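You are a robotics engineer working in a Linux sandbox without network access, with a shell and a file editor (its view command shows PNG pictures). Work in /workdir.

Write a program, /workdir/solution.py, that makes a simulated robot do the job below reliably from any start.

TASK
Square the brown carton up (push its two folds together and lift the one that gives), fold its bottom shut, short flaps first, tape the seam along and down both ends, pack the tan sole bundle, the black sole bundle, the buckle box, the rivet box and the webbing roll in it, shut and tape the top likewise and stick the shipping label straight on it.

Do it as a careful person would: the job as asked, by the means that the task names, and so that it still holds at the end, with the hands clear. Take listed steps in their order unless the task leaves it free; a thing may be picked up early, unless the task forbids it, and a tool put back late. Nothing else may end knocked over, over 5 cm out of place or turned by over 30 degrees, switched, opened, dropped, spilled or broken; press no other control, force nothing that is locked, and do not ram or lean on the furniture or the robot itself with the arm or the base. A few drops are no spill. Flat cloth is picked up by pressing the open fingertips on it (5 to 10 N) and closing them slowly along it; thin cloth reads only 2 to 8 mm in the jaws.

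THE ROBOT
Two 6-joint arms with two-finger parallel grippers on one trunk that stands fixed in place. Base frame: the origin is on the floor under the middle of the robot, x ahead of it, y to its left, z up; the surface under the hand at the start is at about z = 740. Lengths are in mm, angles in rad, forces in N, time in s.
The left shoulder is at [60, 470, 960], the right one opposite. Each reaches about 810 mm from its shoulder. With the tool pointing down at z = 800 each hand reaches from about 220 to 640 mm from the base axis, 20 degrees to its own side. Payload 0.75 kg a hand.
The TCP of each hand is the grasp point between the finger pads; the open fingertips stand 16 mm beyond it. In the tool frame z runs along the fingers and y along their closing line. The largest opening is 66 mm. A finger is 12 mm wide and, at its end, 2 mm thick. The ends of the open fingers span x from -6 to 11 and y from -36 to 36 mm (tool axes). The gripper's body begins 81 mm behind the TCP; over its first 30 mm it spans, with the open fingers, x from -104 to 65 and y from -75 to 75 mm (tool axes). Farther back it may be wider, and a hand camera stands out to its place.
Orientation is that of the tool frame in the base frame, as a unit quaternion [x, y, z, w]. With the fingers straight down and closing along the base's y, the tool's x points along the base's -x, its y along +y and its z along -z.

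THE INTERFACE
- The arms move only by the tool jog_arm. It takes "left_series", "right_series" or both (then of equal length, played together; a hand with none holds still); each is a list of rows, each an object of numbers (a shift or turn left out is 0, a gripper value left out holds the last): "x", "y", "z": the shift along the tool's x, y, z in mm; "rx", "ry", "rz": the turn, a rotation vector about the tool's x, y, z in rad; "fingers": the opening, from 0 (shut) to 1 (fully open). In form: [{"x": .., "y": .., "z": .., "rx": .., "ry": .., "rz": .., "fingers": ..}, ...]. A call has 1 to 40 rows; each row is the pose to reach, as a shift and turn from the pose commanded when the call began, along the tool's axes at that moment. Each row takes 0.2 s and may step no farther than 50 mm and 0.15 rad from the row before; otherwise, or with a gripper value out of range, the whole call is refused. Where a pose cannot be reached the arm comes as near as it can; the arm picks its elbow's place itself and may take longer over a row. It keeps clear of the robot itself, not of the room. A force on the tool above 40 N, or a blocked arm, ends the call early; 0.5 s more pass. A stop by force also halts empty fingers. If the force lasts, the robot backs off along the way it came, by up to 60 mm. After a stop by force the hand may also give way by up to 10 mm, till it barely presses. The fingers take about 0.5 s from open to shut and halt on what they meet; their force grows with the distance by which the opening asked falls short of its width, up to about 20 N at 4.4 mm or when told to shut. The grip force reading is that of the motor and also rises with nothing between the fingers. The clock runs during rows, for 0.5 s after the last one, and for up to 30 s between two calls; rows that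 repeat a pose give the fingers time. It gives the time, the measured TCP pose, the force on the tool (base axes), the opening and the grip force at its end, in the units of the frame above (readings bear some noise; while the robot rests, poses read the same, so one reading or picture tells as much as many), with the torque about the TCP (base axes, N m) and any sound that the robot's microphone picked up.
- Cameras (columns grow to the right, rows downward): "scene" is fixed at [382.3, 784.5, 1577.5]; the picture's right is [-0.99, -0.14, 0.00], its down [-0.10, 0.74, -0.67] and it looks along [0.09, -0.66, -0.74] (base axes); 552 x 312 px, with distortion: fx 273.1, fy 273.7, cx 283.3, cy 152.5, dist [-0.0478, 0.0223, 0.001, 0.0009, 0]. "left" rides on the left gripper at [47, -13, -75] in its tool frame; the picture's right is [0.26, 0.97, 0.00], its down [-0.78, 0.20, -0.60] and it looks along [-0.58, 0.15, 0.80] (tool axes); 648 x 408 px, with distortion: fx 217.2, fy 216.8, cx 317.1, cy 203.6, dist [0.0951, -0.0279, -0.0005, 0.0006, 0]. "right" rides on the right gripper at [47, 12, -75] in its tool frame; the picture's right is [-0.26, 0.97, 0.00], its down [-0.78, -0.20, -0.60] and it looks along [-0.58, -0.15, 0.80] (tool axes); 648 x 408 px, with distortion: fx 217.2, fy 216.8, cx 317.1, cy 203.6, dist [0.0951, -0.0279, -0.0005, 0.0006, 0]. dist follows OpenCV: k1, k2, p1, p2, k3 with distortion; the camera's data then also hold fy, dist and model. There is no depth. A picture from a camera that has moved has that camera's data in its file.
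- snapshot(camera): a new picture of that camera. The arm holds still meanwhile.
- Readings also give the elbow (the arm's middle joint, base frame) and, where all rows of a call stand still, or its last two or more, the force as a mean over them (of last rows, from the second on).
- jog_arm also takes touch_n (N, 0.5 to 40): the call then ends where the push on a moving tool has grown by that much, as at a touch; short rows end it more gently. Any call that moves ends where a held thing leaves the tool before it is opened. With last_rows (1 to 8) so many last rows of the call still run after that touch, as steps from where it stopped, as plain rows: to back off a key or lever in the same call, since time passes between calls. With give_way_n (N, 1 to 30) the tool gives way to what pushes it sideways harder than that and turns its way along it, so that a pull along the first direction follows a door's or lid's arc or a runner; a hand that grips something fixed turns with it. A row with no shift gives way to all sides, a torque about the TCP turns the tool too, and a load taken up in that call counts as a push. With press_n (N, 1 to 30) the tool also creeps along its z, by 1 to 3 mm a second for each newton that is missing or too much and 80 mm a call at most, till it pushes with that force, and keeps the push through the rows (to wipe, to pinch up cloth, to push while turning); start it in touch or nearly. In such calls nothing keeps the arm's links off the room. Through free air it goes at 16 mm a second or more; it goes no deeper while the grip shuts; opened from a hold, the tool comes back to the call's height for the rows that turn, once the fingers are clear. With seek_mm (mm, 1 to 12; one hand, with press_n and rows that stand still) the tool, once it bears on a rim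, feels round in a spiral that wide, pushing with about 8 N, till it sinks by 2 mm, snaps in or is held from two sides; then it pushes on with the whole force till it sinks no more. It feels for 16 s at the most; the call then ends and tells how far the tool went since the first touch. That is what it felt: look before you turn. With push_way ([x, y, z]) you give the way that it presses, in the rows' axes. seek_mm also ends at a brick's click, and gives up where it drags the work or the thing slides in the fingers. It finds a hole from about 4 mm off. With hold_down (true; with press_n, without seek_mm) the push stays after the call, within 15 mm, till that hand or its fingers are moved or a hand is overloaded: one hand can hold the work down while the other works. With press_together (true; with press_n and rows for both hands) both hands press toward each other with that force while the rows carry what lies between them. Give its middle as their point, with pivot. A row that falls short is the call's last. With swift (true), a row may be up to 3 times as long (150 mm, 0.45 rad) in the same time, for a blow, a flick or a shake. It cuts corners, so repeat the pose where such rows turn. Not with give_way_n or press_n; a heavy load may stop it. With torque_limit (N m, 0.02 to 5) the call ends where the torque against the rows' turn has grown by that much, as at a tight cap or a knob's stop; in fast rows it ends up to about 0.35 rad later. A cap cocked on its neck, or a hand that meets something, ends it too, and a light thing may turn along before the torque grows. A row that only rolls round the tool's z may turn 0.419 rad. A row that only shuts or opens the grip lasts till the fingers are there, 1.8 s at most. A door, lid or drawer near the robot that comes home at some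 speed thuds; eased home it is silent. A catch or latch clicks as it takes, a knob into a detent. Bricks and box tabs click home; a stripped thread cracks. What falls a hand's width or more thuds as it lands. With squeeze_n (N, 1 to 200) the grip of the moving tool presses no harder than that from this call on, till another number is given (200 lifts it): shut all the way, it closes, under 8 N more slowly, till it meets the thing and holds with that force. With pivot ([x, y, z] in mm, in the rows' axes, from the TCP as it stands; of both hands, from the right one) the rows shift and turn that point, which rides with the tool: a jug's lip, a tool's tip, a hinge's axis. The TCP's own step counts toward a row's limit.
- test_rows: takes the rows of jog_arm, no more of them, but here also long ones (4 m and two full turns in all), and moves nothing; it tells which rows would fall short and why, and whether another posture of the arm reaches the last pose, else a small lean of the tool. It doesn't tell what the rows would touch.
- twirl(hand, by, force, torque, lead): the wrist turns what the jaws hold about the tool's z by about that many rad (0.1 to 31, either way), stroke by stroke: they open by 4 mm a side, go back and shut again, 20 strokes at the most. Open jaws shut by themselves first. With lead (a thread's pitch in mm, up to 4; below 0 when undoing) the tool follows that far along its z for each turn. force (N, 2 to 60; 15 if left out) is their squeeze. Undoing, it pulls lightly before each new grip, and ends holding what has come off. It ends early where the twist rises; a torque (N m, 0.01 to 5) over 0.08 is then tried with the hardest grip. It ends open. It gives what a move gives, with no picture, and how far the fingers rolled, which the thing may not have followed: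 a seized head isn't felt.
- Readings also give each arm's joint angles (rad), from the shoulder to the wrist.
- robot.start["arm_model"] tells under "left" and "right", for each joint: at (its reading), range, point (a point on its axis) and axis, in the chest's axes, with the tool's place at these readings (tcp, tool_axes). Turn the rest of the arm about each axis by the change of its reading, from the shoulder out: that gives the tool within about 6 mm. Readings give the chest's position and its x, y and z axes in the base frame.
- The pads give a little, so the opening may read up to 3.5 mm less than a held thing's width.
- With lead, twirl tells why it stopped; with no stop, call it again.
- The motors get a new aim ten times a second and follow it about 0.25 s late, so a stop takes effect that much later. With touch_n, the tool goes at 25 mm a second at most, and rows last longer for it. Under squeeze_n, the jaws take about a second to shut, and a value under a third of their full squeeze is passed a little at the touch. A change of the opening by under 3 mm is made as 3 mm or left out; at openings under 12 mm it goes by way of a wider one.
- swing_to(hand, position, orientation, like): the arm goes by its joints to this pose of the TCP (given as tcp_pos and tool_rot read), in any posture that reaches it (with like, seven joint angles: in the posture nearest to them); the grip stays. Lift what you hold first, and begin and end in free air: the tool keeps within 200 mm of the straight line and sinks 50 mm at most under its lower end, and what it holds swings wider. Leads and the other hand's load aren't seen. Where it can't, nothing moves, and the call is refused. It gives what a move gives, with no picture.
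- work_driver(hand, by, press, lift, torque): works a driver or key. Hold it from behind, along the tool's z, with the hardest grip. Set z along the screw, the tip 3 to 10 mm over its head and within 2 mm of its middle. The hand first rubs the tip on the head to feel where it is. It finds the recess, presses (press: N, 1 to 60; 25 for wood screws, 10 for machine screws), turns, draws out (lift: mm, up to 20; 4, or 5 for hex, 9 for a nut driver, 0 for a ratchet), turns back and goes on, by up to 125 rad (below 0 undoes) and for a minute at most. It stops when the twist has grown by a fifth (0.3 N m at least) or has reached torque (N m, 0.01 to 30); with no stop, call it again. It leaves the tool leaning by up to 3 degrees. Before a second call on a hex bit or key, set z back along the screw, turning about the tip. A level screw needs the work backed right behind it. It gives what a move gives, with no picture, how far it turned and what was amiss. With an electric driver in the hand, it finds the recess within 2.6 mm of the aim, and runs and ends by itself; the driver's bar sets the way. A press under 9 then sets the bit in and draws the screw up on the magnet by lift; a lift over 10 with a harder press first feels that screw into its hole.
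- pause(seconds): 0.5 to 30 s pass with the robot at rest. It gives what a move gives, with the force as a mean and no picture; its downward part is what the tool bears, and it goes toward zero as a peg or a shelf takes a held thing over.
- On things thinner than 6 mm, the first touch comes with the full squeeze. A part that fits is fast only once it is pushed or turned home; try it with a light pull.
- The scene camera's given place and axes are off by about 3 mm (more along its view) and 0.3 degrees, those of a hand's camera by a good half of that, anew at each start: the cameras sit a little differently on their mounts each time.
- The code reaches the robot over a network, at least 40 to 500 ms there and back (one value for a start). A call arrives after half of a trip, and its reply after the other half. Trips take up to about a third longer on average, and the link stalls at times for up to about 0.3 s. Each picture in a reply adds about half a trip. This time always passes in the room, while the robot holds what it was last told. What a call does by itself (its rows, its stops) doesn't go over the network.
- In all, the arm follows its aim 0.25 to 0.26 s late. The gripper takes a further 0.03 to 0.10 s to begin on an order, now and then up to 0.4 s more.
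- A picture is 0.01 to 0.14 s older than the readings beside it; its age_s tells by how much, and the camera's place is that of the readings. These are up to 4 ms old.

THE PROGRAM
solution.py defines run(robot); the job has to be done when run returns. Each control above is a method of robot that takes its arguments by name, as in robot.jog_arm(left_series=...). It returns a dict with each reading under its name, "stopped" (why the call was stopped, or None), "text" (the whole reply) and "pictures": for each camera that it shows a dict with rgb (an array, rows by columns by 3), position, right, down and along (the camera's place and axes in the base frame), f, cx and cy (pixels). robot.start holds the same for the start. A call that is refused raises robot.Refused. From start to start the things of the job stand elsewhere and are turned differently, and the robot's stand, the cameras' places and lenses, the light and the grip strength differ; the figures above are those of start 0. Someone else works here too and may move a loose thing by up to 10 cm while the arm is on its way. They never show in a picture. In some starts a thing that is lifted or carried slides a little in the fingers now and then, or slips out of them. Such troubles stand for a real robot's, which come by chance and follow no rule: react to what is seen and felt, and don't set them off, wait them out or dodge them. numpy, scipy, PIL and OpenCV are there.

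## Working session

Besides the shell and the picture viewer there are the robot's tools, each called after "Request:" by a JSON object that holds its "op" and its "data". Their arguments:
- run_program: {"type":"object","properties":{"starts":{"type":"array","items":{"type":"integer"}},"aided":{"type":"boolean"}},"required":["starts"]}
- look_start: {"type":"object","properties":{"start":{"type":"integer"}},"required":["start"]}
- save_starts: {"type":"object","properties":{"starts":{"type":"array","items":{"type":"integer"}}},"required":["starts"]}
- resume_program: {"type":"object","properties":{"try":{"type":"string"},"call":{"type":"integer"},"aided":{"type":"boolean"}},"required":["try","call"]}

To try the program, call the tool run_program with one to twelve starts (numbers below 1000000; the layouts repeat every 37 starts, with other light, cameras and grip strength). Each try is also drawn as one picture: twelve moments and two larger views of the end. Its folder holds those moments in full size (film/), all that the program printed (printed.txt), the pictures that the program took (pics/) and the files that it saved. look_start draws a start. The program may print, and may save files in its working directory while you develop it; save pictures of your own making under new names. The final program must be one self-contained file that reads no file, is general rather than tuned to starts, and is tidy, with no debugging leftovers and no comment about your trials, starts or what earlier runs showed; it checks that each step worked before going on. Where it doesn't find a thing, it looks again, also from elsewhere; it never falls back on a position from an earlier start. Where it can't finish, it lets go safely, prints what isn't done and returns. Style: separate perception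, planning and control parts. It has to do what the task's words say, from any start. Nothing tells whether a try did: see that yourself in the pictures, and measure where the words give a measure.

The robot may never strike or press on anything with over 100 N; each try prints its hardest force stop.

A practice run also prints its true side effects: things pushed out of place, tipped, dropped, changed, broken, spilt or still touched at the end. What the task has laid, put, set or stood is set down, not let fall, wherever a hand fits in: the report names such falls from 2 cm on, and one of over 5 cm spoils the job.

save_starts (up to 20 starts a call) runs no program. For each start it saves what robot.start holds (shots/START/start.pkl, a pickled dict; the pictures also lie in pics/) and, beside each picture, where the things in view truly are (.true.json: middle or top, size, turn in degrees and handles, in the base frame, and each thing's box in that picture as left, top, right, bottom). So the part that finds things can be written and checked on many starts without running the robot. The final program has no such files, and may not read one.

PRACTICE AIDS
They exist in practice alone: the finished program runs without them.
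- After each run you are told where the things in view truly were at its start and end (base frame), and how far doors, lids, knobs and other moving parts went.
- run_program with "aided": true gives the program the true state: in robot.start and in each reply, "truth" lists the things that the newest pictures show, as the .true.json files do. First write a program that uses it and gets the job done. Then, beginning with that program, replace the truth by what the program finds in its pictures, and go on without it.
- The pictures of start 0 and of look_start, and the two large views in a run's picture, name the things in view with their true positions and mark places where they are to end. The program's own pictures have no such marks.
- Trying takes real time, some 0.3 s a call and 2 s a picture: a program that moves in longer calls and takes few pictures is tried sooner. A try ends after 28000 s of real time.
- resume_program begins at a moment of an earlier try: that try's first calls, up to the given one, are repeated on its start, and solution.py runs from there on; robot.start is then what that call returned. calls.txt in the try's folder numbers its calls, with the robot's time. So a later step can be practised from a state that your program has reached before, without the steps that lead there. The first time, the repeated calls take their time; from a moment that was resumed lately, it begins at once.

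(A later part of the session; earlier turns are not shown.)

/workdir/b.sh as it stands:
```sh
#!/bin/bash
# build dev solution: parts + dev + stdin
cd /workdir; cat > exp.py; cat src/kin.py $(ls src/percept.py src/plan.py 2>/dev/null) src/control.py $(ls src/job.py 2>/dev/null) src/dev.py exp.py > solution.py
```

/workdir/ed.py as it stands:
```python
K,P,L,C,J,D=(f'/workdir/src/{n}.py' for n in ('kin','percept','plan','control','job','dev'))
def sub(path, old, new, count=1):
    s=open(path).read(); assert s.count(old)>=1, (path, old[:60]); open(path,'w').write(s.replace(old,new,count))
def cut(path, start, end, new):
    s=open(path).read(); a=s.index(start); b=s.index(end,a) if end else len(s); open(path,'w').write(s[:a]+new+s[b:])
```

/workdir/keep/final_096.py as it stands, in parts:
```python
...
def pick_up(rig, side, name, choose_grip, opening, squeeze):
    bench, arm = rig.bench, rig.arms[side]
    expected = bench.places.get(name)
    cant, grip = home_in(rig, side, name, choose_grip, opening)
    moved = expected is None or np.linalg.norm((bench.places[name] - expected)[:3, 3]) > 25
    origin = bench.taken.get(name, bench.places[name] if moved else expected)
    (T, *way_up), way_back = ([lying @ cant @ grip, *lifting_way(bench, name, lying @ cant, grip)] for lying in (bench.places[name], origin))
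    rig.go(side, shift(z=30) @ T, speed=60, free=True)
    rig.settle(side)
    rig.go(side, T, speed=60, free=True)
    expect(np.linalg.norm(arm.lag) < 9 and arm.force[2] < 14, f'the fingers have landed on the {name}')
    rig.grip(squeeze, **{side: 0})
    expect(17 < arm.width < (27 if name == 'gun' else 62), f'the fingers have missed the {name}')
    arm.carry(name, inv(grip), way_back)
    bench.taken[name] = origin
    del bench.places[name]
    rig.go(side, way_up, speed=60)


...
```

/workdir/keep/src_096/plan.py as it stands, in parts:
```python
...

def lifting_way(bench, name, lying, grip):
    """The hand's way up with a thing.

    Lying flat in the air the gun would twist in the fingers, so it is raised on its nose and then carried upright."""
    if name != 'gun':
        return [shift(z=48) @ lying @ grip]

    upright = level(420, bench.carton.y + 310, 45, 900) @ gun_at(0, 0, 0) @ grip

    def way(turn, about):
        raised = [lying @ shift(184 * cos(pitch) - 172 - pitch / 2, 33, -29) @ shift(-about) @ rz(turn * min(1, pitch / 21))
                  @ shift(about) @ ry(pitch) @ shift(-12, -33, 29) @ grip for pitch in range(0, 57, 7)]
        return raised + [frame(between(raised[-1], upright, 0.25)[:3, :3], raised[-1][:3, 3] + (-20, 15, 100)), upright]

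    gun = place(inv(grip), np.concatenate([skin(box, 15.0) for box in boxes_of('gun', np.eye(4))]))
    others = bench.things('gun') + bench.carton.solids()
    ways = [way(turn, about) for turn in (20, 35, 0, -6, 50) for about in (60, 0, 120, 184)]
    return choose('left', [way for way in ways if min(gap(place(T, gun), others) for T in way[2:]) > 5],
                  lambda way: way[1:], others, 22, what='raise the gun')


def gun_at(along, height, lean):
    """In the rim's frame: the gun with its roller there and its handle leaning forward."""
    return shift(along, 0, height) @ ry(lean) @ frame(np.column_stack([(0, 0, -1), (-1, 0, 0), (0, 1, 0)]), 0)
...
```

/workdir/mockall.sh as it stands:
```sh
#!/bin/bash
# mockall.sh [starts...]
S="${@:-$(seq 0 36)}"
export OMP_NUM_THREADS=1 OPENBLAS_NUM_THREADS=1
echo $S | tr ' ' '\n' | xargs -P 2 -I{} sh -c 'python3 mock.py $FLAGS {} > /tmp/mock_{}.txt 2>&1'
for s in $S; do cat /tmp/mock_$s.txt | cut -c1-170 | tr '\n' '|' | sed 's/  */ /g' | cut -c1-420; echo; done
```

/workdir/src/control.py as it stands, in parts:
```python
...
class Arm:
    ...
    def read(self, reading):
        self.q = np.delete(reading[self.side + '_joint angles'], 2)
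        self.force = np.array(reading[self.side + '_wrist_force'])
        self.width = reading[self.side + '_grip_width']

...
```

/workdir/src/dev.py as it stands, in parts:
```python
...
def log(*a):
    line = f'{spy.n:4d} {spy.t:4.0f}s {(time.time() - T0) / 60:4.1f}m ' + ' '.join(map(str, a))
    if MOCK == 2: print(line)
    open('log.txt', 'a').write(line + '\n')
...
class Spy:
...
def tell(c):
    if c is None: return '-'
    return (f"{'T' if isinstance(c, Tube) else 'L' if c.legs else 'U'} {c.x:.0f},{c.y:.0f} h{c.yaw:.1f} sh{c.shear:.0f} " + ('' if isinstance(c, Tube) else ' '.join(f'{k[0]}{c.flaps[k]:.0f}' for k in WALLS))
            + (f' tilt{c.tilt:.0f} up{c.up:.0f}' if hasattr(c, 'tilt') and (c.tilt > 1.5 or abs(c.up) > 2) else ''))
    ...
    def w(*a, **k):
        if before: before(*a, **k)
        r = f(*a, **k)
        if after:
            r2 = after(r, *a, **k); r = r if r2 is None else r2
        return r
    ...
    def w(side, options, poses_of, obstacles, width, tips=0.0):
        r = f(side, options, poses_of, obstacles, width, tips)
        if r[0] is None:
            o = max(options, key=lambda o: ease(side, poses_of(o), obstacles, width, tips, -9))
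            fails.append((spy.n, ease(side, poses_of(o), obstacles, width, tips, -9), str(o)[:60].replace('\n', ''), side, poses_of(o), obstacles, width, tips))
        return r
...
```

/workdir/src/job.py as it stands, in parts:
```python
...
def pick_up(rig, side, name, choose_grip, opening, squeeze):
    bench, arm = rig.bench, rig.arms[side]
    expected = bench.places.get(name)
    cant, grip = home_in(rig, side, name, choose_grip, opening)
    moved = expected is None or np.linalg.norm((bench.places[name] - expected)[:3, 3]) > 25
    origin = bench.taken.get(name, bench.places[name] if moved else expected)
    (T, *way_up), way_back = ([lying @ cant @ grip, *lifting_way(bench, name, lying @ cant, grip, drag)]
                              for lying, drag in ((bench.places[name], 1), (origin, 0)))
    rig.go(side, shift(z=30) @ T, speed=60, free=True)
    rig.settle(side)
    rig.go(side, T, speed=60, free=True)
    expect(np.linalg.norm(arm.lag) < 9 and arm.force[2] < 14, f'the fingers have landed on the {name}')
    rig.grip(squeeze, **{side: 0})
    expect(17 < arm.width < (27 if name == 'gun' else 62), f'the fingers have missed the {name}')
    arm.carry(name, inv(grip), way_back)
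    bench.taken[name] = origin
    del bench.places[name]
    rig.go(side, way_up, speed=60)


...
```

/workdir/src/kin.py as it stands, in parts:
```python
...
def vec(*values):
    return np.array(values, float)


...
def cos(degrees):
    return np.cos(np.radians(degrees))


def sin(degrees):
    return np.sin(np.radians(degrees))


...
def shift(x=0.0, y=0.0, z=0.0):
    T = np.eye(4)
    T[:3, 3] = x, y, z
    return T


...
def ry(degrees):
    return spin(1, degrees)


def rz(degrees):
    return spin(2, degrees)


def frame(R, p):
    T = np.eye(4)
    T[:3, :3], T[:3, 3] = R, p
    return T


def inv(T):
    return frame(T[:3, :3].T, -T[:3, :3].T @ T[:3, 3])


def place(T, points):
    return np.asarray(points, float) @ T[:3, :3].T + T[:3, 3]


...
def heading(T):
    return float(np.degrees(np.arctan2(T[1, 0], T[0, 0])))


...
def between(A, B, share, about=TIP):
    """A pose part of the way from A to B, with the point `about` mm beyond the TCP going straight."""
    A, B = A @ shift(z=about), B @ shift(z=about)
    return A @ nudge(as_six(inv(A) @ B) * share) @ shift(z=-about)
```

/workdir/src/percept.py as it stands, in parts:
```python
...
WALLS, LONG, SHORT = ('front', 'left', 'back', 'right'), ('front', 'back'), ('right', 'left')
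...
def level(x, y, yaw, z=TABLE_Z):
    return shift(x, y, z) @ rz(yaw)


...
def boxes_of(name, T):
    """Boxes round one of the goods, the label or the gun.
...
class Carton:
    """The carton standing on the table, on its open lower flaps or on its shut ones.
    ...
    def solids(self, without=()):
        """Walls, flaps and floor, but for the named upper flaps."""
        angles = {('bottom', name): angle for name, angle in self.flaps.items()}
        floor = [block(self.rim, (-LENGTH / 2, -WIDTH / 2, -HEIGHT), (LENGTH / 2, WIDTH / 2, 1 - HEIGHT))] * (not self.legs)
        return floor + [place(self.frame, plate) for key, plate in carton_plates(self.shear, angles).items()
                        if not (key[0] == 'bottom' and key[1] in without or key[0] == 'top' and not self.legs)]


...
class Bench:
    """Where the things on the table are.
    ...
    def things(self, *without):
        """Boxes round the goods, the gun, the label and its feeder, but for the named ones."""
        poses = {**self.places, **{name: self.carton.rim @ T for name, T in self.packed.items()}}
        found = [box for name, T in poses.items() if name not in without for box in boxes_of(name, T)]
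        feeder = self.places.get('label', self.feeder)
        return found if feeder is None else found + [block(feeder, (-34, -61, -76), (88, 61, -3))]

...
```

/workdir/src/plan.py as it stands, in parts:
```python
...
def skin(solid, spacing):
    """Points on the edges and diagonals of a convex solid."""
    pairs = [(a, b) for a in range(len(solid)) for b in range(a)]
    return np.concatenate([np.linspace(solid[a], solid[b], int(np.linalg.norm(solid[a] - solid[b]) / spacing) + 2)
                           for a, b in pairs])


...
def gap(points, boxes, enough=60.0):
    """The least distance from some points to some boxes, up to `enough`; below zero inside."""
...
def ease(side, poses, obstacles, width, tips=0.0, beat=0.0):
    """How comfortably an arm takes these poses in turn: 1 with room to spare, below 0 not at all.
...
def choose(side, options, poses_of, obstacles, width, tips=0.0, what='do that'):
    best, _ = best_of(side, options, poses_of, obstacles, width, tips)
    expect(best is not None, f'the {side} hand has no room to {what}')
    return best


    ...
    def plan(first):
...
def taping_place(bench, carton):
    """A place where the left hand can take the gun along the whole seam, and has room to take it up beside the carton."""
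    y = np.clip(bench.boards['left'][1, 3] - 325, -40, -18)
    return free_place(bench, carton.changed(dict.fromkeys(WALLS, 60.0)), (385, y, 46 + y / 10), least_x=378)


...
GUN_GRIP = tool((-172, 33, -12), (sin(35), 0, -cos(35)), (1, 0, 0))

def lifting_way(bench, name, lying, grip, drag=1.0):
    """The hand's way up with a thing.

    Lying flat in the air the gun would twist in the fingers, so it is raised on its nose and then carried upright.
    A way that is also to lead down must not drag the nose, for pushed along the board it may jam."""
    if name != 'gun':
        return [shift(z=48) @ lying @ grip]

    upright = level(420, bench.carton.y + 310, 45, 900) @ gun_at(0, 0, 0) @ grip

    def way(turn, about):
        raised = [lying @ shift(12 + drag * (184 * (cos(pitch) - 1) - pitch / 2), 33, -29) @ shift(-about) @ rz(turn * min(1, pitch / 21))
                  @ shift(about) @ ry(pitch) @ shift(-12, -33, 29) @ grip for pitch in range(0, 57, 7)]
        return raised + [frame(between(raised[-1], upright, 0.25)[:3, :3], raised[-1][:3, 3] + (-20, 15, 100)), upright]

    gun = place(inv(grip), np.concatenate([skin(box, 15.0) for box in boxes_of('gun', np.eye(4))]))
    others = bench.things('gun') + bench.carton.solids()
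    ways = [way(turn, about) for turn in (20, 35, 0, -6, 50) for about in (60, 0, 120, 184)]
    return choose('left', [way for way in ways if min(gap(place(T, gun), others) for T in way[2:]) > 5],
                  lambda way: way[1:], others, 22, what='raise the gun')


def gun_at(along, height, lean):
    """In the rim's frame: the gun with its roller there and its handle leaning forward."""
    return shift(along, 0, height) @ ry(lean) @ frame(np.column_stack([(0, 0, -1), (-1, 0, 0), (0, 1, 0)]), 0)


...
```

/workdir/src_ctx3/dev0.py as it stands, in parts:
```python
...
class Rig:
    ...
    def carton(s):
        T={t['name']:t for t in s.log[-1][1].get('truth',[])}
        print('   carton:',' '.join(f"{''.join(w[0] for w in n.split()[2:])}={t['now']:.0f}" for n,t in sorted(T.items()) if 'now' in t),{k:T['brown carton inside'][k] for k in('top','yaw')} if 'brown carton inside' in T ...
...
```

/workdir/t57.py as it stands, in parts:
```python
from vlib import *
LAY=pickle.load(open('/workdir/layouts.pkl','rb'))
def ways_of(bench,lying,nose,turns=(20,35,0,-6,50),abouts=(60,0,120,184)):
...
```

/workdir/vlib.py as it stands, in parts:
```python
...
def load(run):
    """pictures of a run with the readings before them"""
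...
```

```bash
cd /workdir && python3 - <<'E'
from ed import *
cut(L,'def lifting_way(','def gun_at(','''def lifting_way(bench, name, lying, grip):
    """The hand's way up with a thing.

    Lying flat in the air the gun would twist in the fingers, so it is raised on its nose and then carried upright.
    The nose slides only while the gun is nearly flat: pushed along the board at a steep angle it may jam."""
    if name != 'gun':
        return [shift(z=48) @ lying @ grip]

    upright = level(420, bench.carton.y + 310, 45, 900) @ gun_at(0, 0, 0) @ grip

    def way(back, turn, about):
        raised = [lying @ shift(12 - share * back - about, 33, -29) @ rz(share * turn) @ shift(about) @ ry(pitch)
                  @ shift(-12, -33, 29) @ grip for pitch in range(0, 57, 7) for share in [min(1, pitch / 21)]]
        return raised + [frame(between(raised[-1], upright, 0.25)[:3, :3], raised[-1][:3, 3] + (-20, 15, 100)), upright]

    gun = place(inv(grip), np.concatenate([skin(box, 15.0) for box in boxes_of('gun', np.eye(4))]))
    others = bench.things('gun') + bench.carton.solids()
    ways = (way(*option) for option in product((90, 30, 130), (20, 35, 0, -6, 50), (60, 0, 120, 184)))
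    return choose('left', (way for way in ways if min(gap(place(T, gun), others) for T in way[1:]) > 5),
                  lambda way: way[1:], others, 22, what='raise the gun')


''')
sub(J,'''    (T, *way_up), way_back = ([lying @ cant @ grip, *lifting_way(bench, name, lying @ cant, grip, drag)]
                              for lying, drag in ((bench.places[name], 1), (origin, 0)))
''','''    (T, *way_up), way_back = ([lying @ cant @ grip, *lifting_way(bench, name, lying @ cant, grip)] for lying in (bench.places[name], origin))
''')
E
cat > t59.py <<'E'
from vlib import *
LAY=pickle.load(open('/workdir/layouts.pkl','rb'))
src=open('/workdir/keep/src_096/plan.py').read(); a=src.index('def lifting_way'); exec(src[a:src.index('\ndef ',a)].replace('def lifting_way','def old_way'))
rng=np.random.default_rng(int(sys.argv[1])); bad={'old':0,'new':0}; n=0
for k in range(37):
  for rep in range(4):
    b=Bench(LAY[k]); b.carton=taping_place(b,Carton(400,0,90,90,rep%2==0,dict.fromkeys(WALLS,50.)))
    G=b.places['gun']
    if rep:
        d=rng.uniform(30,100); an=rng.uniform(0,360); c=place(G,(-141,50,0)); G=shift(*c[:2]+d*vec(cos(an),sin(an)))@rz(rng.uniform(-15,15))@shift(*-c[:2])@G
    pts=np.concatenate([skin(x,15.) for x in boxes_of('gun',G)]); g0=gap(pts,b.things('gun')+b.carton.solids())
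    if g0<3 or ease('left',[G@GUN_GRIP],[],46)<0: continue
    n+=1; r={}
    for name,f in (('old',old_way),('new',lifting_way)):
        try: w=f(b,'gun',G,GUN_GRIP); r[name]=round(ease('left',w[1:],[],22),2)
        except Trouble: r[name]=None; bad[name]+=1
    if r['new'] is None or r['new']<0.5: print(k,rep,G[:2,3].round(),round(heading(G)),round(g0),r)
print(n,bad)
E
export OMP_NUM_THREADS=1 OPENBLAS_NUM_THREADS=1; (python3 t59.py 0 & python3 t59.py 1; wait) 2>&1 | sed 's/np.float64//g'
```

```text
13 2 [638. 164.] 5 48 {'old': None, 'new': None}
22 2 [662. 163.] 3 52 {'old': None, 'new': None}
22 3 [637. 128.] 3 18 {'old': (0.64), 'new': None}
106 {'old': 2, 'new': 3}
24 2 [705. 141.] -11 60 {'old': None, 'new': (0.48)}
116 {'old': 4, 'new': 0}
```

```bash
cd /workdir && cat > t60.py <<'E'
from vlib import *
LAY=pickle.load(open('/workdir/layouts.pkl','rb'))
for k,x,y,h,legs in ((13,638,164,5,True),(22,662,163,3,True),(22,637,128,3,False)):
    b=Bench(LAY[k]); b.carton=taping_place(b,Carton(400,0,90,90,legs,dict.fromkeys(WALLS,50.))); lying=level(x,y,h,778); grip=GUN_GRIP; bench=b
    upright = level(420, bench.carton.y + 310, 45, 900) @ gun_at(0, 0, 0) @ grip
    def way(back, turn, about):
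        raised = [lying @ shift(12 - share * back - about, 33, -29) @ rz(share * turn) @ shift(about) @ ry(pitch)
                  @ shift(-12, -33, 29) @ grip for pitch in range(0, 57, 7) for share in [min(1, pitch / 21)]]
        return raised + [frame(between(raised[-1], upright, 0.25)[:3, :3], raised[-1][:3, 3] + (-20, 15, 100)), upright]
    gun = place(inv(grip), np.concatenate([skin(box, 15.0) for box in boxes_of('gun', np.eye(4))]))
    others = bench.things('gun') + bench.carton.solids()
    print(k,tell(b.carton))
    for o in product((90,130),(20,0,-20),(60,184)):
        w=way(*o); print('  ',o,[int(gap(place(T,gun),others)) for T in w[1:]],[float(round(max(-9,ease('left',[T],others,22)),1)) for T in w[1:]])
E
python3 t60.py
```

```text
13 L 385,-18 h44.2 sh90 f60 l60 b60 r60
   (90, 20, 60) [27, 15, 9, 9, 9, 9, 29, 55, 60, 60] [-0.1, -0.1, -0.1, -0.1, 0.7, 1.0, 1.0, 1.0, 1.0, 1.0]
   (90, 20, 184) [42, 43, 51, 51, 51, 45, 40, 36, 55, 60] [-0.1, -0.1, -0.1, 0.9, 1.0, 1.0, 1.0, 1.0, 1.0, 1.0]
   (90, 0, 60) [46, 46, 36, 37, 43, 46, 49, 60, 60, 60] [-0.1, -0.0, -0.0, 0.7, 1.0, 1.0, 1.0, 0.7, 1.0, 1.0]
   (90, 0, 184) [46, 46, 36, 37, 43, 46, 49, 60, 60, 60] [-0.1, -0.0, -0.0, 0.7, 1.0, 1.0, 1.0, 0.7, 1.0, 1.0]
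   (90, -20, 60) [60, 60, 60, 60, 60, 60, 60, 60, 60, 60] [0.1, 1.0, 1.0, 1.0, 0.9, 0.8, 0.7, 0.4, 1.0, 1.0]
   (90, -20, 184) [49, 37, 19, 19, 21, 27, 32, 41, 56, 60] [-0.0, -0.1, 0.9, 0.6, 1.0, 1.0, 1.0, -9.0, 0.8, 1.0]
   (130, 20, 60) [29, 20, 9, 9, 12, 19, 23, 35, 60, 60] [-0.1, -0.1, -0.1, -0.0, 0.3, 0.7, 1.0, 1.0, 1.0, 1.0]
   (130, 20, 184) [43, 45, 52, 52, 54, 59, 51, 44, 60, 60] [-0.1, -0.1, 1.0, 1.0, 1.0, 1.0, 1.0, 1.0, 1.0, 1.0]
   (130, 0, 60) [46, 35, 33, 33, 33, 33, 35, 43, 60, 60] [-0.0, 0.1, 1.0, 1.0, 1.0, 1.0, 1.0, 1.0, 1.0, 1.0]
   (130, 0, 184) [46, 35, 33, 33, 33, 33, 35, 43, 60, 60] [-0.0, 0.1, 1.0, 1.0, 1.0, 1.0, 1.0, 1.0, 1.0, 1.0]
   (130, -20, 60) [60, 54, 36, 38, 40, 42, 45, 48, 60, 60] [0.3, 1.0, 1.0, 1.0, 1.0, 1.0, 0.8, 0.8, 1.0, 1.0]
   (130, -20, 184) [48, 25, 3, 5, 5, 5, 6, 10, 33, 60] [-0.1, 1.0, 1.0, 1.0, 1.0, 0.4, 0.9, 0.8, 1.0, 1.0]
22 L 385,-18 h44.2 sh90 f60 l60 b60 r60
   (90, 20, 60) [30, 15, 6, 6, 7, 16, 43, 60, 60, 60] [-0.1, -0.1, -0.1, -0.1, 0.8, 1.0, 1.0, 0.3, 1.0, 1.0]
   (90, 20, 184) [45, 44, 49, 49, 49, 44, 40, 36, 53, 60] [-0.1, -0.1, -0.1, 1.0, 1.0, 1.0, 1.0, 1.0, 1.0, 1.0]
   (90, 0, 60) [52, 51, 51, 52, 51, 52, 60, 60, 60, 60] [-0.1, -0.1, -0.1, 1.0, 1.0, 1.0, 1.0, -9.0, 1.0, 1.0]
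   (90, 0, 184) [52, 51, 51, 52, 51, 52, 60, 60, 60, 60] [-0.1, -0.1, -0.1, 1.0, 1.0, 1.0, 1.0, -9.0, 1.0, 1.0]
   (90, -20, 60) [60, 60, 60, 60, 60, 60, 60, 60, 60, 60] [0.7, 1.0, 1.0, 0.8, 0.6, 0.5, 0.4, -9.0, 0.5, 1.0]
   (90, -20, 184) [58, 55, 34, 37, 42, 45, 48, 60, 60, 60] [-0.1, -0.1, 0.2, 1.0, 0.9, 0.8, 0.6, -9.0, -9.0, 1.0]
   (130, 20, 60) [32, 21, 14, 20, 20, 20, 28, 49, 60, 60] [-0.1, -0.1, -0.1, -0.1, 0.1, 1.0, 1.0, 1.0, 1.0, 1.0]
   (130, 20, 184) [46, 50, 56, 57, 60, 60, 56, 47, 60, 60] [-0.1, -0.1, 0.6, 1.0, 1.0, 1.0, 1.0, 1.0, 1.0, 1.0]
   (130, 0, 60) [52, 50, 39, 39, 40, 44, 52, 60, 60, 60] [-0.1, -0.1, 0.9, 1.0, 1.0, 1.0, 1.0, 1.0, 1.0, 1.0]
   (130, 0, 184) [52, 50, 39, 39, 40, 44, 52, 60, 60, 60] [-0.1, -0.1, 0.9, 1.0, 1.0, 1.0, 1.0, 1.0, 1.0, 1.0]
   (130, -20, 60) [60, 60, 57, 58, 60, 60, 60, 60, 60, 60] [0.6, 1.0, 1.0, 1.0, 0.8, 0.7, 0.6, 0.6, 1.0, 1.0]
   (130, -20, 184) [56, 40, 18, 18, 18, 18, 24, 31, 49, 60] [-0.1, 0.5, 1.0, 0.9, 1.0, 1.0, 0.9, 0.1, 1.0, 1.0]
22 U 385,-18 h44.2 sh90 f60 l60 b60 r60
   (90, 20, 60) [1, -1, -1, -1, 12, 28, 44, 59, 60, 60] [-0.1, -0.1, -0.1, -0.1, 1.0, 1.0, 1.0, 0.5, 1.0, 1.0]
   (90, 20, 184) [14, 17, 24, 28, 39, 51, 60, 60, 60, 60] [-0.1, 0.4, 1.0, 1.0, 1.0, 1.0, 1.0, 1.0, 1.0, 1.0]
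   (90, 0, 60) [18, 18, 8, 13, 21, 32, 45, 57, 60, 60] [-0.1, 0.6, 1.0, 1.0, 1.0, 1.0, 1.0, -9.0, 1.0, 1.0]
   (90, 0, 184) [18, 18, 8, 13, 21, 32, 45, 57, 60, 60] [-0.1, 0.6, 1.0, 1.0, 1.0, 1.0, 1.0, -9.0, 1.0, 1.0]
   (90, -20, 60) [35, 37, 34, 34, 34, 40, 51, 56, 60, 60] [0.5, 1.0, 1.0, 1.0, 1.0, 0.8, 0.8, -9.0, 0.9, 1.0]
   (90, -20, 184) [21, 16, -1, -1, 0, 10, 17, 23, 52, 60] [-0.0, 0.4, 0.9, 1.0, 1.0, 1.0, 0.6, -9.0, 0.1, 1.0]
   (130, 20, 60) [3, 0, 0, -1, -1, 3, 17, 32, 60, 60] [-0.1, -0.1, 0.5, 0.8, 1.0, 1.0, 1.0, 1.0, 1.0, 1.0]
   (130, 20, 184) [16, 16, 27, 27, 27, 32, 44, 60, 60, 60] [-0.1, 1.0, 1.0, 1.0, 1.0, 1.0, 1.0, 1.0, 1.0, 1.0]
   (130, 0, 60) [18, 6, 5, 5, 5, 8, 21, 33, 60, 60] [-0.0, 1.0, 1.0, 1.0, 1.0, 1.0, 1.0, 1.0, 1.0, 1.0]
   (130, 0, 184) [18, 6, 5, 5, 5, 8, 21, 33, 60, 60] [-0.0, 1.0, 1.0, 1.0, 1.0, 1.0, 1.0, 1.0, 1.0, 1.0]
   (130, -20, 60) [34, 26, 14, 16, 18, 20, 23, 26, 59, 60] [0.8, 1.0, 1.0, 1.0, 1.0, 1.0, 0.9, 0.9, 1.0, 1.0]
   (130, -20, 184) [19, -1, -1, -1, -1, -1, -1, -1, 25, 60] [0.0, 1.0, 1.0, 1.0, 1.0, 1.0, 1.0, -9.0, 1.0, 1.0]
```

```bash
cd /workdir && python3 - <<'E'
from ed import *
sub(L,"(20, 35, 0, -6, 50), (60","(20, 35, 0, -6, 50, -20), (60")
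E
grep -l "left hand): the held thing" runs/*/printed.txt runs/*/log.txt 2>/dev/null; for f in $(grep -l "left hand): the held thing" runs/0[89]*/log.txt 2>/dev/null); do echo $f; grep -A8 "TROUBLE.*left hand): the held" $f | cut -c1-200; done; for r in runs/09[167]_*; do echo $r $(cat $r/printed.txt | cut -c1-110 | tr '\n' '|'); done | grep Trouble
```

```text
runs/085_start207/printed.txt
runs/085_start215/printed.txt
runs/086_start212/printed.txt
runs/091_start309/printed.txt
runs/097_start408/printed.txt
runs/085_start207/log.txt
runs/085_start215/log.txt
runs/086_start212/log.txt
runs/085_start207/log.txt
 720 1470s 29.7m TROUBLE a move was stopped: stopped in row 9 (left hand): the held thing left the tool; the commanded pose is now the measured one ['tape_seam', 'pick_up', 'go', 'move', 'play']
 720 1470s 29.7m > recover
 721 1472s 29.8m    INHAND gun [-30. -13.  55.] tilt 0 w 0.0
 722 1473s 29.8m    grip r tip[ 321 -242  927] lag[-1  1 -2] F[1 0 2] w66
 724 1477s 29.8m    held U 388,-6 h38.5 sh90 f52 l88 b53 r88 l tip[490 210 838] lag[ 5 -2 14] F[ 2 -2 -2] w0 r tip[ 325 -285  953] lag[3 3 1] F[ 0  0 -2] w66
 725 1478s 29.8m    grip l tip[490 210 838] lag[ 5 -2 14] F[ 2 -2 -1] w16
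 726 1480s 29.8m   done U 388,-6 h38.5 sh90 f52 l88 b53 r88
 731 1488s 30.0m   SEEN U 388,-9 h38.8 sh89 f53 l90 b53 r90 (0.87) TRUE U 388,-6 h38.5 sh90 f52 l88 b53 r88
 731 1488s 30.0m > pick_up left gun
runs/085_start215/log.txt
 668 1127s 23.3m TROUBLE a move was stopped: stopped in row 26 (left hand): the held thing left the tool; the commanded pose is now the measured one ['tape_seam', 'pick_up', 'go', 'move', 'play']
 668 1127s 23.3m > recover
 669 1128s 23.3m    INHAND gun [ -2.   3. 216.] tilt 75 w 0.0
 670 1129s 23.3m    grip r tip[ 325 -267  932] lag[1 0 3] F[-2 -1  0] w66
 672 1132s 23.4m    held U 393,-53 h49.5 sh90 f50 l87 b50 r87 l tip[ 395  191 1005] lag[-2 -3 15] F[ 1 -1 -2] w0 r tip[ 325 -312  952] lag[0 0 1] F[ 0  2 -3] w66
 673 1134s 23.4m    grip l tip[ 395  190 1006] lag[-2 -4 16] F[ 1  0 -2] w16
 674 1135s 23.4m   done U 393,-53 h49.5 sh90 f50 l87 b50 r87
 679 1141s 23.5m   SEEN U 386,-51 h49.6 sh90 f50 l85 b51 r85 (0.76) TRUE U 393,-53 h49.5 sh90 f50 l87 b50 r87
 679 1141s 23.5m > pick_up left gun
runs/086_start212/log.txt
 623 1207s 24.2m TROUBLE a move was stopped: stopped in row 28 (left hand): the held thing left the tool; the commanded pose is now the measured one ['tape_seam', 'pick_up', 'go', 'move', 'play']
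 623 1207s 24.2m > recover
 624 1208s 24.2m    INHAND gun [-39. -72. 241.] tilt 96 w 0.0
 625 1210s 24.2m    grip r tip[ 319 -249  930] lag[1 0 1] F[3 0 0] w66
 627 1214s 24.2m    held U 386,-15 h46.3 sh90 f50 l87 b50 r87 l tip[ 446  289 1013] lag[-1 -3  9] F[ 1  0 -2] w0 r tip[ 318 -293  952] lag[0 1 0] F[ 0  0 -4] w66
 628 1215s 24.3m    grip l tip[ 446  289 1013] lag[ 0 -3 10] F[ 0  1 -1] w16
 629 1217s 24.3m   done U 386,-15 h46.3 sh90 f50 l87 b50 r87
 634 1224s 24.4m   SEEN U 384,-15 h46.8 sh90 f51 l85 b51 r85 (0.82) TRUE U 386,-15 h46.3 sh90 f50 l87 b50 r87
 634 1224s 24.4m > pick_up left gun
runs/091_start309 Trouble: a move was stopped: stopped in row 8 (left hand): the held thing left the tool; the commanded pose is|Trouble: a move was stopped: stopped in row 4 (right hand): the held thing left the tool; the commanded pose i|
runs/091_start318 Trouble: a move was stopped: stopped in row 1 (right hand): the held thing left the tool; the commanded pose i|
runs/091_start324 Trouble: a move was stopped: stopped in row 2 (left hand): the force on the tool passed its limit at 41 N (the|Not done: the tape seems to leave a part of a seam bare|
runs/096_start370 Trouble: the fingers have missed the webbing roll|
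runs/097_start408 Trouble: the gun has twisted in the fingers|Trouble: a move was stopped: stopped in row 32 (left hand): the held thing left the tool; the commanded pose i|Trouble: the gun is not to be seen|Trouble: the gun is not to be seen|Not done: taping the top, sticking the label on|
runs/097_start416 Trouble: a move was stopped: stopped in row 5 (right hand): the held thing left the tool; the commanded pose i|
runs/097_start422 Trouble: the rivet box is not to be seen|Trouble: the rivet box is not to be seen|Trouble: the rivet box is not to be seen|Trouble: the rivet box is not to be seen|Not done: packing the rivet box, packing the webbing roll, shutting the top, taping the top, sticking the labe|
runs/097_start440 Trouble: a move was stopped: stopped in row 5 (right hand): the held thing left the tool; the commanded pose i|
runs/097_start442 Trouble: the left arm cannot reach [ 278. -149. 1107.]|Trouble: the fingers have missed the buckle box|
```

```bash
cd /workdir && for r in 085_start207 085_start215 086_start212; do echo $r; cat runs/$r/printed.txt | cut -c1-120; python3 - $r <<'E'
import sys,pickle
lg=pickle.load(open(f'/workdir/runs/{sys.argv[1]}/log.pkl','rb')); on=False;last=None
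for e in lg:
    r=e['reply']
    if r.get('stopped') and 'left hand' in r['stopped']: on=e['n']
    t={x['name']:x for x in r.get('truth',[])}.get('red tape gun')
    if on and t and e['n']<on+25 and (t['centre'],t['tilt'])!=last: print(e['n'],{k:v for k,v in t.items() if k not in('name','box')}); last=(t['centre'],t['tilt'])
E
done; grep -n "def search_gun" -A 22 src/percept.py; grep -n "def grounded" -A 12 src/*.py; ls runs/086_start212/p63*.png runs/085_start215/p6[78]*.png
```

```text
085_start207
672 Trouble: the roller does not get over the edge
720 Trouble: a move was stopped: stopped in row 9 (left hand): the held thing left the tool; the commanded pose is now t
920 finished
720 {'centre': [504.0, 244.0, 778.0], 'size': [307.0, 125.0, 58.0], 'yaw': 10.0, 'tilt': 0, 'foot_top_z': [749.0, 807.0], 'handles': [[415.0, 211.0, 778.0]]}
742 {'centre': [504.0, 242.0, 778.0], 'size': [307.0, 125.0, 58.0], 'yaw': 11.0, 'tilt': 0, 'foot_top_z': [749.0, 807.0], 'handles': [[416.0, 207.0, 778.0]]}
744 {'centre': [384.0, 267.0, 1039.0], 'size': [307.0, 125.0, 58.0], 'yaw': 93.0, 'tilt': 88, 'foot_top_z': [883.0, 1194.0], 'handles': [[398.0, 275.0, 1132.0]]}
085_start215
447 Trouble: a move was stopped: stopped in row 4 (right hand): the held thing left the tool; the commanded pose is now 
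668 Trouble: a move was stopped: stopped in row 26 (left hand): the held thing left the tool; the commanded pose is now 
695 Trouble: the gun is not to be seen
721 Trouble: the gun is not to be seen
747 Trouble: the gun is not to be seen
752 GAVE UP taping the top
668 {'centre': [352.0, 128.0, 790.0], 'size': [307.0, 125.0, 58.0], 'yaw': -8.0, 'tilt': 75, 'foot_top_z': [660.0, 921.0], 'handles': [[262.0, 135.0, 762.0]]}
086_start212
623 Trouble: a move was stopped: stopped in row 28 (left hand): the held thing left the tool; the commanded pose is now 
650 Trouble: the gun is not to be seen
676 Trouble: the gun is not to be seen
702 Trouble: the gun is not to be seen
707 GAVE UP taping the top
623 {'centre': [318.0, 253.0, 782.0], 'size': [307.0, 125.0, 58.0], 'yaw': -8.0, 'tilt': 95, 'foot_top_z': [623.0, 942.0], 'handles': [[246.0, 267.0, 722.0]]}
624 {'centre': [318.0, 254.0, 782.0], 'size': [307.0, 125.0, 58.0], 'yaw': -7.0, 'tilt': 96, 'foot_top_z': [621.0, 943.0], 'handles': [[247.0, 266.0, 720.0]]}
477:def search_gun(views, middle):
478-    """The gun's rough pose, from its round hub and its long handle, or None."""
479-    grid = patch(middle, 330, 4.0)
480-    hub, score = best_rectangle(evidence(views, 'red', GUN_Z + 25, grid), (62, 62), True, 14, (0, 30, 60), grid)
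481-    votes = evidence(views, 'red', GUN_Z + 14, grid)
482-
483-    def handle(yaw):
484-        T = level(*hub[:2], yaw, GUN_Z) @ shift(107, -60)
485-        return votes[within(np.r_[place(T, (-230, 33, 0))[:2], yaw], (120, 20), grid)].mean(), T
486-
487-    filled, T = max((handle(yaw) for yaw in range(-180, 180, 3)), key=lambda found: found[0])
488-    return T if min(score, filled) > 0.2 else None
489-
490-
491-def search_label(views, board):
492-    """The label's rough pose on its feeder, x pointing away from the robot, or None."""
493-    middle = np.r_[board[:2, 3], heading(board)]
494-    grid = patch(middle, 220, 4.0)
495-    votes = cv2.morphologyEx(evidence(views, 'white', LABEL_Z, grid), cv2.MORPH_CLOSE, np.ones((7, 7)))
496-    spot, score = best_rectangle(votes, LABEL_SIZE, within(middle, BOARD_SIZES['left'], grid), 12, range(-90, 90, 3), grid)
497-    return level(*spot, LABEL_Z) if score > 0.3 else None
498-
499-
src/percept.py:792:    def grounded(self, name, T):
src/percept.py-793-        """The pose of one of the goods at the height of what it lies on."""
src/percept.py-794-        if name not in GOODS:
src/percept.py-795-            return T
src/percept.py-796-        on_board = within(np.r_[self.boards['right'][:2, 3], heading(self.boards['right'])], BOARD_SIZES['right'], T[:2, 3])
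src/percept.py-797-        return level(*T[:2, 3], heading(T), BOARD_Z if on_board else TABLE_Z)
src/percept.py-798-
src/percept.py-799-    def things(self, *without):
src/percept.py-800-        """Boxes round the goods, the gun, the label and its feeder, but for the named ones."""
src/percept.py-801-        poses = {**self.places, **{name: self.carton.rim @ T for name, T in self.packed.items()}}
src/percept.py-802-        found = [box for name, T in poses.items() if name not in without for box in boxes_of(name, T)]
src/percept.py-803-        feeder = self.places.get('label', self.feeder)
src/percept.py-804-        return found if feeder is None else found + [block(feeder, (-34, -61, -76), (88, 61, -3))]
runs/085_start215/p677_left.png
runs/085_start215/p678_right.png
runs/085_start215/p679_scene.png
runs/085_start215/p681_left.png
runs/085_start215/p683_left.png
runs/085_start215/p685_left.png
runs/085_start215/p687_left.png
runs/085_start215/p689_left.png
runs/086_start212/p632_left.png
runs/086_start212/p633_right.png
runs/086_start212/p634_scene.png
runs/086_start212/p636_left.png
runs/086_start212/p638_left.png
```

```bash
cd /workdir && python3 - <<'E'
import cv2,numpy as np
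fs=['085_start215/p679_scene','085_start215/p681_left','085_start215/p685_left','086_start212/p634_scene','086_start212/p636_left','086_start212/p638_left']
ims=[]
for f in fs:
    im=cv2.imread(f'/workdir/runs/{f}.png')
    if 'scene' in f: im=im[90:270,200:486]
    ims.append(cv2.resize(im,(486,306),interpolation=cv2.INTER_CUBIC))
cv2.imwrite('/workdir/v/a.png',np.vstack([np.hstack(ims[:3]),np.hstack(ims[3:])]))
E
```

```text
(no output)
```

View /workdir/v/a.png

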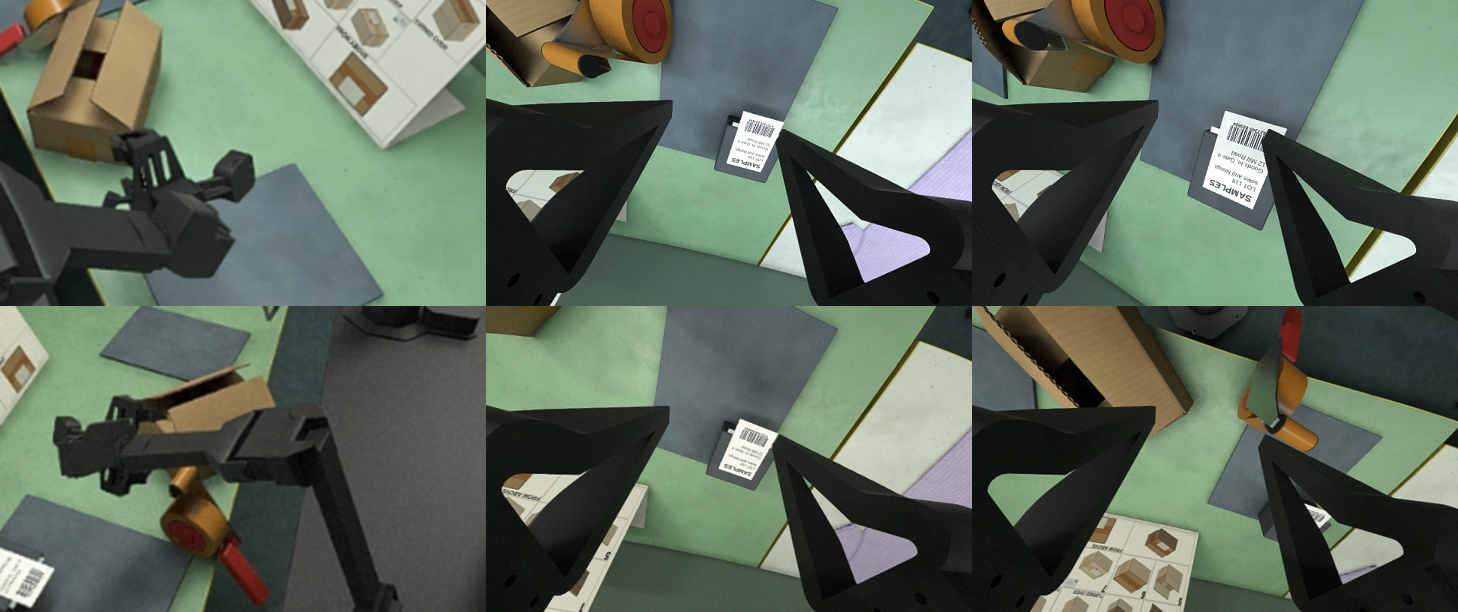

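```bash
cd /workdir && sed -n 60,201p src/kin.py | sed -n 25,142p; grep -n "^def route" -B32 -A 48 src/plan.py
```

```text
def inv(T):
    return frame(T[:3, :3].T, -T[:3, :3].T @ T[:3, 3])


def place(T, points):
    return np.asarray(points, float) @ T[:3, :3].T + T[:3, 3]


def nudge(six):
    """The pose for a shift and a rotation vector."""
    return frame(cv2.Rodrigues(np.array(six[3:], float))[0], six[:3])


def as_six(T):
    return np.r_[T[:3, 3], Rotation.from_matrix(T[:3, :3]).as_rotvec()]


def heading(T):
    return float(np.degrees(np.arctan2(T[1, 0], T[0, 0])))


def turned(T, degrees):
    """A pose turned about the vertical through its origin."""
    return frame(rz(degrees)[:3, :3] @ T[:3, :3], T[:3, 3])


def tool(point, fingers, camera, back=TIP):
    """The tool pose with the fingertips at a point, pointing along `fingers`, camera side towards `camera`."""
    z = unit(fingers)
    x = unit(np.asarray(camera, float) - z * np.dot(camera, z))
    return frame(np.column_stack([x, np.cross(z, x), z]), np.asarray(point, float) - back * z)


def tip_of(T):
    return T[:3, 3] + TIP * T[:3, 2]


def stand(side, error=np.zeros(5)):
    """An arm's frame at its shoulder, given how far it is shifted and tilted from the place that the readings assume."""
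    return shift(60, 470 * SIDE[side], 960) @ shift(*error[:3]) @ rx(error[3]) @ ry(error[4])


STANDS = {side: stand(side) for side in SIDE}


def shoulder(side):
    return STANDS[side][:3, 3]


def chain(side, q, base=None):
    """Frames of the upper arm, forearm, rolled forearm and tool for six joint angles."""
    s, d = -SIDE[side], np.degrees(q)
    upper = (STANDS[side] if base is None else base) @ rz(s * d[0]) @ ry(d[1] + np.degrees(ELBOW_OFFSET))
    fore = upper @ shift(z=UPPER_ARM) @ ry(d[2] - np.degrees(ELBOW_OFFSET))
    wrist = fore @ shift(z=FOREARM) @ rz(s * d[3])
    return upper, fore, wrist, wrist @ ry(d[4]) @ rz(s * d[5]) @ shift(z=HAND)


def forward(side, q, base=None):
    return chain(side, q, base)[3]


def inverse(side, T):
    """Both wrist solutions (elbow up) for a tool pose; none when it is out of reach."""
    s, T = -SIDE[side], inv(STANDS[side]) @ T
    w = T[:3, 3] - T[:3, 2] * HAND
    reach = np.linalg.norm(w)
    if not 120 < reach < REACH:
        return []
    c = (reach ** 2 - UPPER_ARM ** 2 - FOREARM ** 2) / (2 * UPPER_ARM * FOREARM)
    bend = np.arccos(c)
    upper = np.arctan2(np.hypot(w[0], w[1]), w[2]) - np.arctan2(FOREARM * np.sin(bend), UPPER_ARM + FOREARM * c)
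    waist = np.arctan2(w[1], w[0])
    M = (rz(np.degrees(waist)) @ ry(np.degrees(upper + bend))).T @ frame(T[:3, :3], 0)
    pitch = np.arccos(np.clip(M[2, 2], -1, 1))
    return [vec(s * waist, upper - ELBOW_OFFSET, bend + ELBOW_OFFSET, s * np.arctan2(k * M[1, 2], k * M[0, 2]),
                k * pitch, s * np.arctan2(k * M[2, 1], -k * M[2, 0])) for k in (1, -1)]


def nearest_posture(side, T, q):
    """The joint angles for a pose that follow on from q without a jump, or None."""
    found = [q + wrap(a - q, 2 * np.pi) for a in inverse(side, T)]
    return min(found, key=lambda a: np.abs(a - q).sum()) if found else None


def joint_margin(q):
    return float(min((q - JOINT_RANGE[:, 0]).min(), (JOINT_RANGE[:, 1] - q).min()))


def posture(side, T):
    """The joint angles for a pose with the wrist bent the usual way."""
    found = inverse(side, T)
    if not found or joint_margin(found[0]) < 0.03:
        raise Trouble(f'the {side} arm cannot reach {np.round(T[:3, 3])}')
    return found[0]


def joint_axes(side, q):
    """Axis and a point of each joint, the link frames, for six joint angles."""
    upper, fore, wrist, hand = links = chain(side, q)
    s = -SIDE[side]
    axes = np.array([vec(0, 0, s), upper[:3, 1], upper[:3, 1], s * fore[:3, 2], wrist[:3, 1], s * hand[:3, 2]])
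    return axes, np.array([T[:3, 3] for T in (upper, upper, fore, wrist, wrist, wrist)]), links


def gravity_levers(side, q):
    """For each joint, the gravity torque of a unit lever along the upper arm, forearm, tool z and tool x."""
    axes, _, (upper, fore, _, hand) = joint_axes(side, q)
    along = np.array([upper[:3, 2], fore[:3, 2], hand[:3, 2], hand[:3, 0]])
    levers = axes @ np.cross(along, vec(0, 0, -1)).T
    levers[2:, 0] = levers[3:, 1] = 0
    return levers


def between(A, B, share, about=TIP):
    """A pose part of the way from A to B, with the point `about` mm beyond the TCP going straight."""
    A, B = A @ shift(z=about), B @ shift(z=about)
    return A @ nudge(as_six(inv(A) @ B) * share) @ shift(z=-about)
103-
104-def choose_both(shares, poses_of, obstacles, widths, tips=0.0, what='do that'):
105-    best, _ = best_pair(shares, poses_of, obstacles, widths, tips)
106-    expect(best is not None, f'the hands have no room to {what}')
107-    return best
108-
109-
110-FOREARM_SKIN = thinned(skin(block(np.eye(4), (-32, -48, 0), (32, 48, FOREARM + 30)), 20.0), 25.0)
111-
112-
113-def home(side):
114-    """A pose high above the hand's own board, out of the other one's way."""
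115-    return tool((330, 380 * SIDE[side], 1050), (0.1, 0, -1), (-1, 0, 0))
116-
117-
118-def straight(side, q, T):
119-    """Joint angles that take the hand straight from q to a pose, or None."""
120-    start, way = forward(side, q), [q]
121-    count = int(np.linalg.norm(T[:3, 3] - start[:3, 3]) / 15) + 1
122-    for k in range(1, count + 1):
123-        after = nearest_posture(side, between(start, T, k / count), way[-1])
124-        if after is None or joint_margin(after) < 0.05 or np.abs(after - way[-1]).max() > 0.4:
125-            return None
126-        way.append(after)
127-    return way
128-
129-
130-# Straight ways out of a tight place: back along the fingers, up, and towards the shoulder.
131-EXITS = ((0, 0, 0), (0, 45, 0), (45, 0, 0), (0, 100, 0), (100, 0, 0), (50, 100, 0), (0, 70, 70), (0, 170, 0), (0, 170, 90),
132-         (0, 20, 110), (0, 260, 60))
133-
134-
135:def route(side, start, end, shapes, obstacles, resting, room=24.0, swerves=(0,)):
136-    """Joint angles along a clear way between two postures: a straight way out, and the rest.
137-
138-    `shapes` are the points that ride with the tool at the start and at the end; a detour leads past the pose `resting`."""
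139-    def clearance(q, shape):
140-        _, fore, _, hand = chain(side, q)
141-        return min(gap(place(hand, shape), obstacles, room), gap(place(fore, FOREARM_SKIN), obstacles, room))
142-
143-    def exits(q, shape):
144-        T, least = forward(side, q), min(clearance(q, shape), 12) - 3
145-        inward = unit((shoulder(side) - T[:3, 3]) * (1, 1, 0))
146-        ways = [straight(side, q, shift(*(place(rz(swerve), inward) * near + vec(0, 0, up))) @ T @ shift(z=-back))
147-                for back, up, near in EXITS for swerve in (swerves if near else (0,))]
148-        ways = [(way, clearance(way[-1], either)) for way in ways if way and all(clearance(q, shape) >= least for q in way[::2])]
149-        return [(way, margin) for way, margin in ways if margin >= least]
150-
151-    def sweep(a, b):
152-        return np.abs(a - b) @ vec(450, 450, 400, 150, 220, 90)
153-
154-    def clear(a, b, at_a, at_b):
155-        length = sweep(a, b)
156-        shares = np.linspace(0, 1, int(length / 25) + 2)
157-        return all(clearance(a + (b - a) * s, either) >= min(room, at_a + 0.1 * s * length, at_b + 0.1 * (1 - s) * length) - 3
158-                   for s in shares[np.argsort(np.arange(len(shares)) % 4, kind='stable')])
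159-
160-    def cost(plan):
161-        out, via, back, at_a, at_b = plan
162-        stops = [start, out[-1], *via, back[-1], end]
163-        return sum(map(sweep, stops, stops[1:])) + 25 * (2 * room - at_a - at_b)
164-
165-    if clearance(end, shapes[1]) < 0:
166-        raise Trouble(f'the {side} hand has no room at {np.round(forward(side, end)[:3, 3])}')
167-    either = thinned(np.concatenate(shapes), 12.0)
168-    vias = [[]] + [inverse(side, T)[:1] for T in (resting, shift(-40, -SIDE[side] * 130, 90) @ resting)]
169-    outs, backs, tried = exits(start, shapes[0]), exits(end, shapes[1]), {}
170-    plans = [(out, via, back, at_a, at_b) for out, at_a in outs for back, at_b in backs for via in vias]
171-    for out, via, back, at_a, at_b in sorted(plans, key=cost):
172-        stops, margins = [out[-1], *via, back[-1]], [at_a, *[room] * len(via), at_b]
173-        for leg in zip(stops, stops[1:], margins, margins[1:]):
174-            key = np.r_[leg[0], leg[1]].tobytes()
175-            tried[key] = tried[key] if key in tried else clear(*leg)
176-            if not tried[key]:
177-                break
178-        else:
179-            across = [q for a, b in zip(stops, stops[1:]) for q in np.linspace(a, b, int(sweep(a, b) / 15) + 2)[1:]]
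180-            return out, out[-1:] + across + back[-2::-1]
181-    if len(swerves) == 1:
182-        return route(side, start, end, shapes, obstacles, resting, 16.0, (0, 45, -45, 90, -90))
183-    raise Trouble(f'the {side} hand finds no clear way to {np.round(forward(side, end)[:3, 3])}')
```

```bash
cd /workdir && ./b.sh <<'E'
AID=False
E
rm -rf keep/src_100; cp -r src keep/src_101; timeout 570 ./mockall.sh 4 8 17 18 22 24 26 27 30 32 35 19 31 14 3 20 | cut -c1-200 | grep -v '^$'; python3 -c "
for s in range(444,520): print(s,s%37,end='; ')"
```

```text
[4] 491 finished| calls 493 sim 1175s cpu 29s shift_flat/r/tan s:2 open_tube/l/gun:2|
[8] 493 finished| calls 495 sim 1181s cpu 28s|
[17] 507 finished| calls 509 sim 1206s cpu 26s open_tube/l/gun:1|
[18] 493 finished| calls 495 sim 1183s cpu 37s|
[22] 508 finished| calls 510 sim 1214s cpu 29s open_tube/l/gun:3|
[24] 506 finished| calls 508 sim 1208s cpu 28s|
[26] 492 finished| calls 494 sim 1176s cpu 27s|
[27] 491 finished| calls 493 sim 1177s cpu 28s|
[30] 505 finished| calls 507 sim 1194s cpu 29s open_tube/l/gun:1|
[32] 485 finished| calls 487 sim 1165s cpu 28s|
[35] 506 finished| calls 508 sim 1194s cpu 30s shift_flat/l/gun:3 shift_flat/r/tan s:3 open_tube/l/gun:2 open_tube/r/tan s:-3|
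[19] 506 finished| calls 508 sim 1196s cpu 29s shift_flat/r/tan s:1 open_tube/l/gun:-2 flip/l/gun:2|
[31] 505 finished| calls 507 sim 1194s cpu 30s open_tube/l/gun:2 flip/l/gun:2|
[14] 507 finished| calls 509 sim 1212s cpu 43s open_tube/l/gun:-1|
[3] 507 finished| calls 509 sim 1199s cpu 27s open_tube/l/gun:1|
[20] 508 finished| calls 510 sim 1200s cpu 28s shift_flat/r/tan s:-1 open_tube/l/gun:-3 open_tube/r/tan s:1|
444 0; 445 1; 446 2; 447 3; 448 4; 449 5; 450 6; 451 7; 452 8; 453 9; 454 10; 455 11; 456 12; 457 13; 458 14; 459 15; 460 16; 461 17; 462 18; 463 19; 464 20; 465 21; 466 22; 467 23; 468 24; 469 25; 470 26; 471 27; 472 28; 473 29; 474 30; 475 31; 476 32; 477 33; 478 34; 479 35; 480 36; 481 0; 482 1; 483 2; 484 3; 485 4; 486 5; 487 6; 488 7; 489 8; 490 9; 491 10; 492 11; 493 12; 494 13; 495 14; 496 15; 497 16; 498 17; 499 18; 500 19; 501 20; 502 21; 503 22; 504 23; 505 24; 506 25; 507 26; 508 27; 509 28; 510 29; 511 30; 512 31; 513 32; 514 33; 515 34; 516 35; 517 36; 518 0; 519 1; 
```

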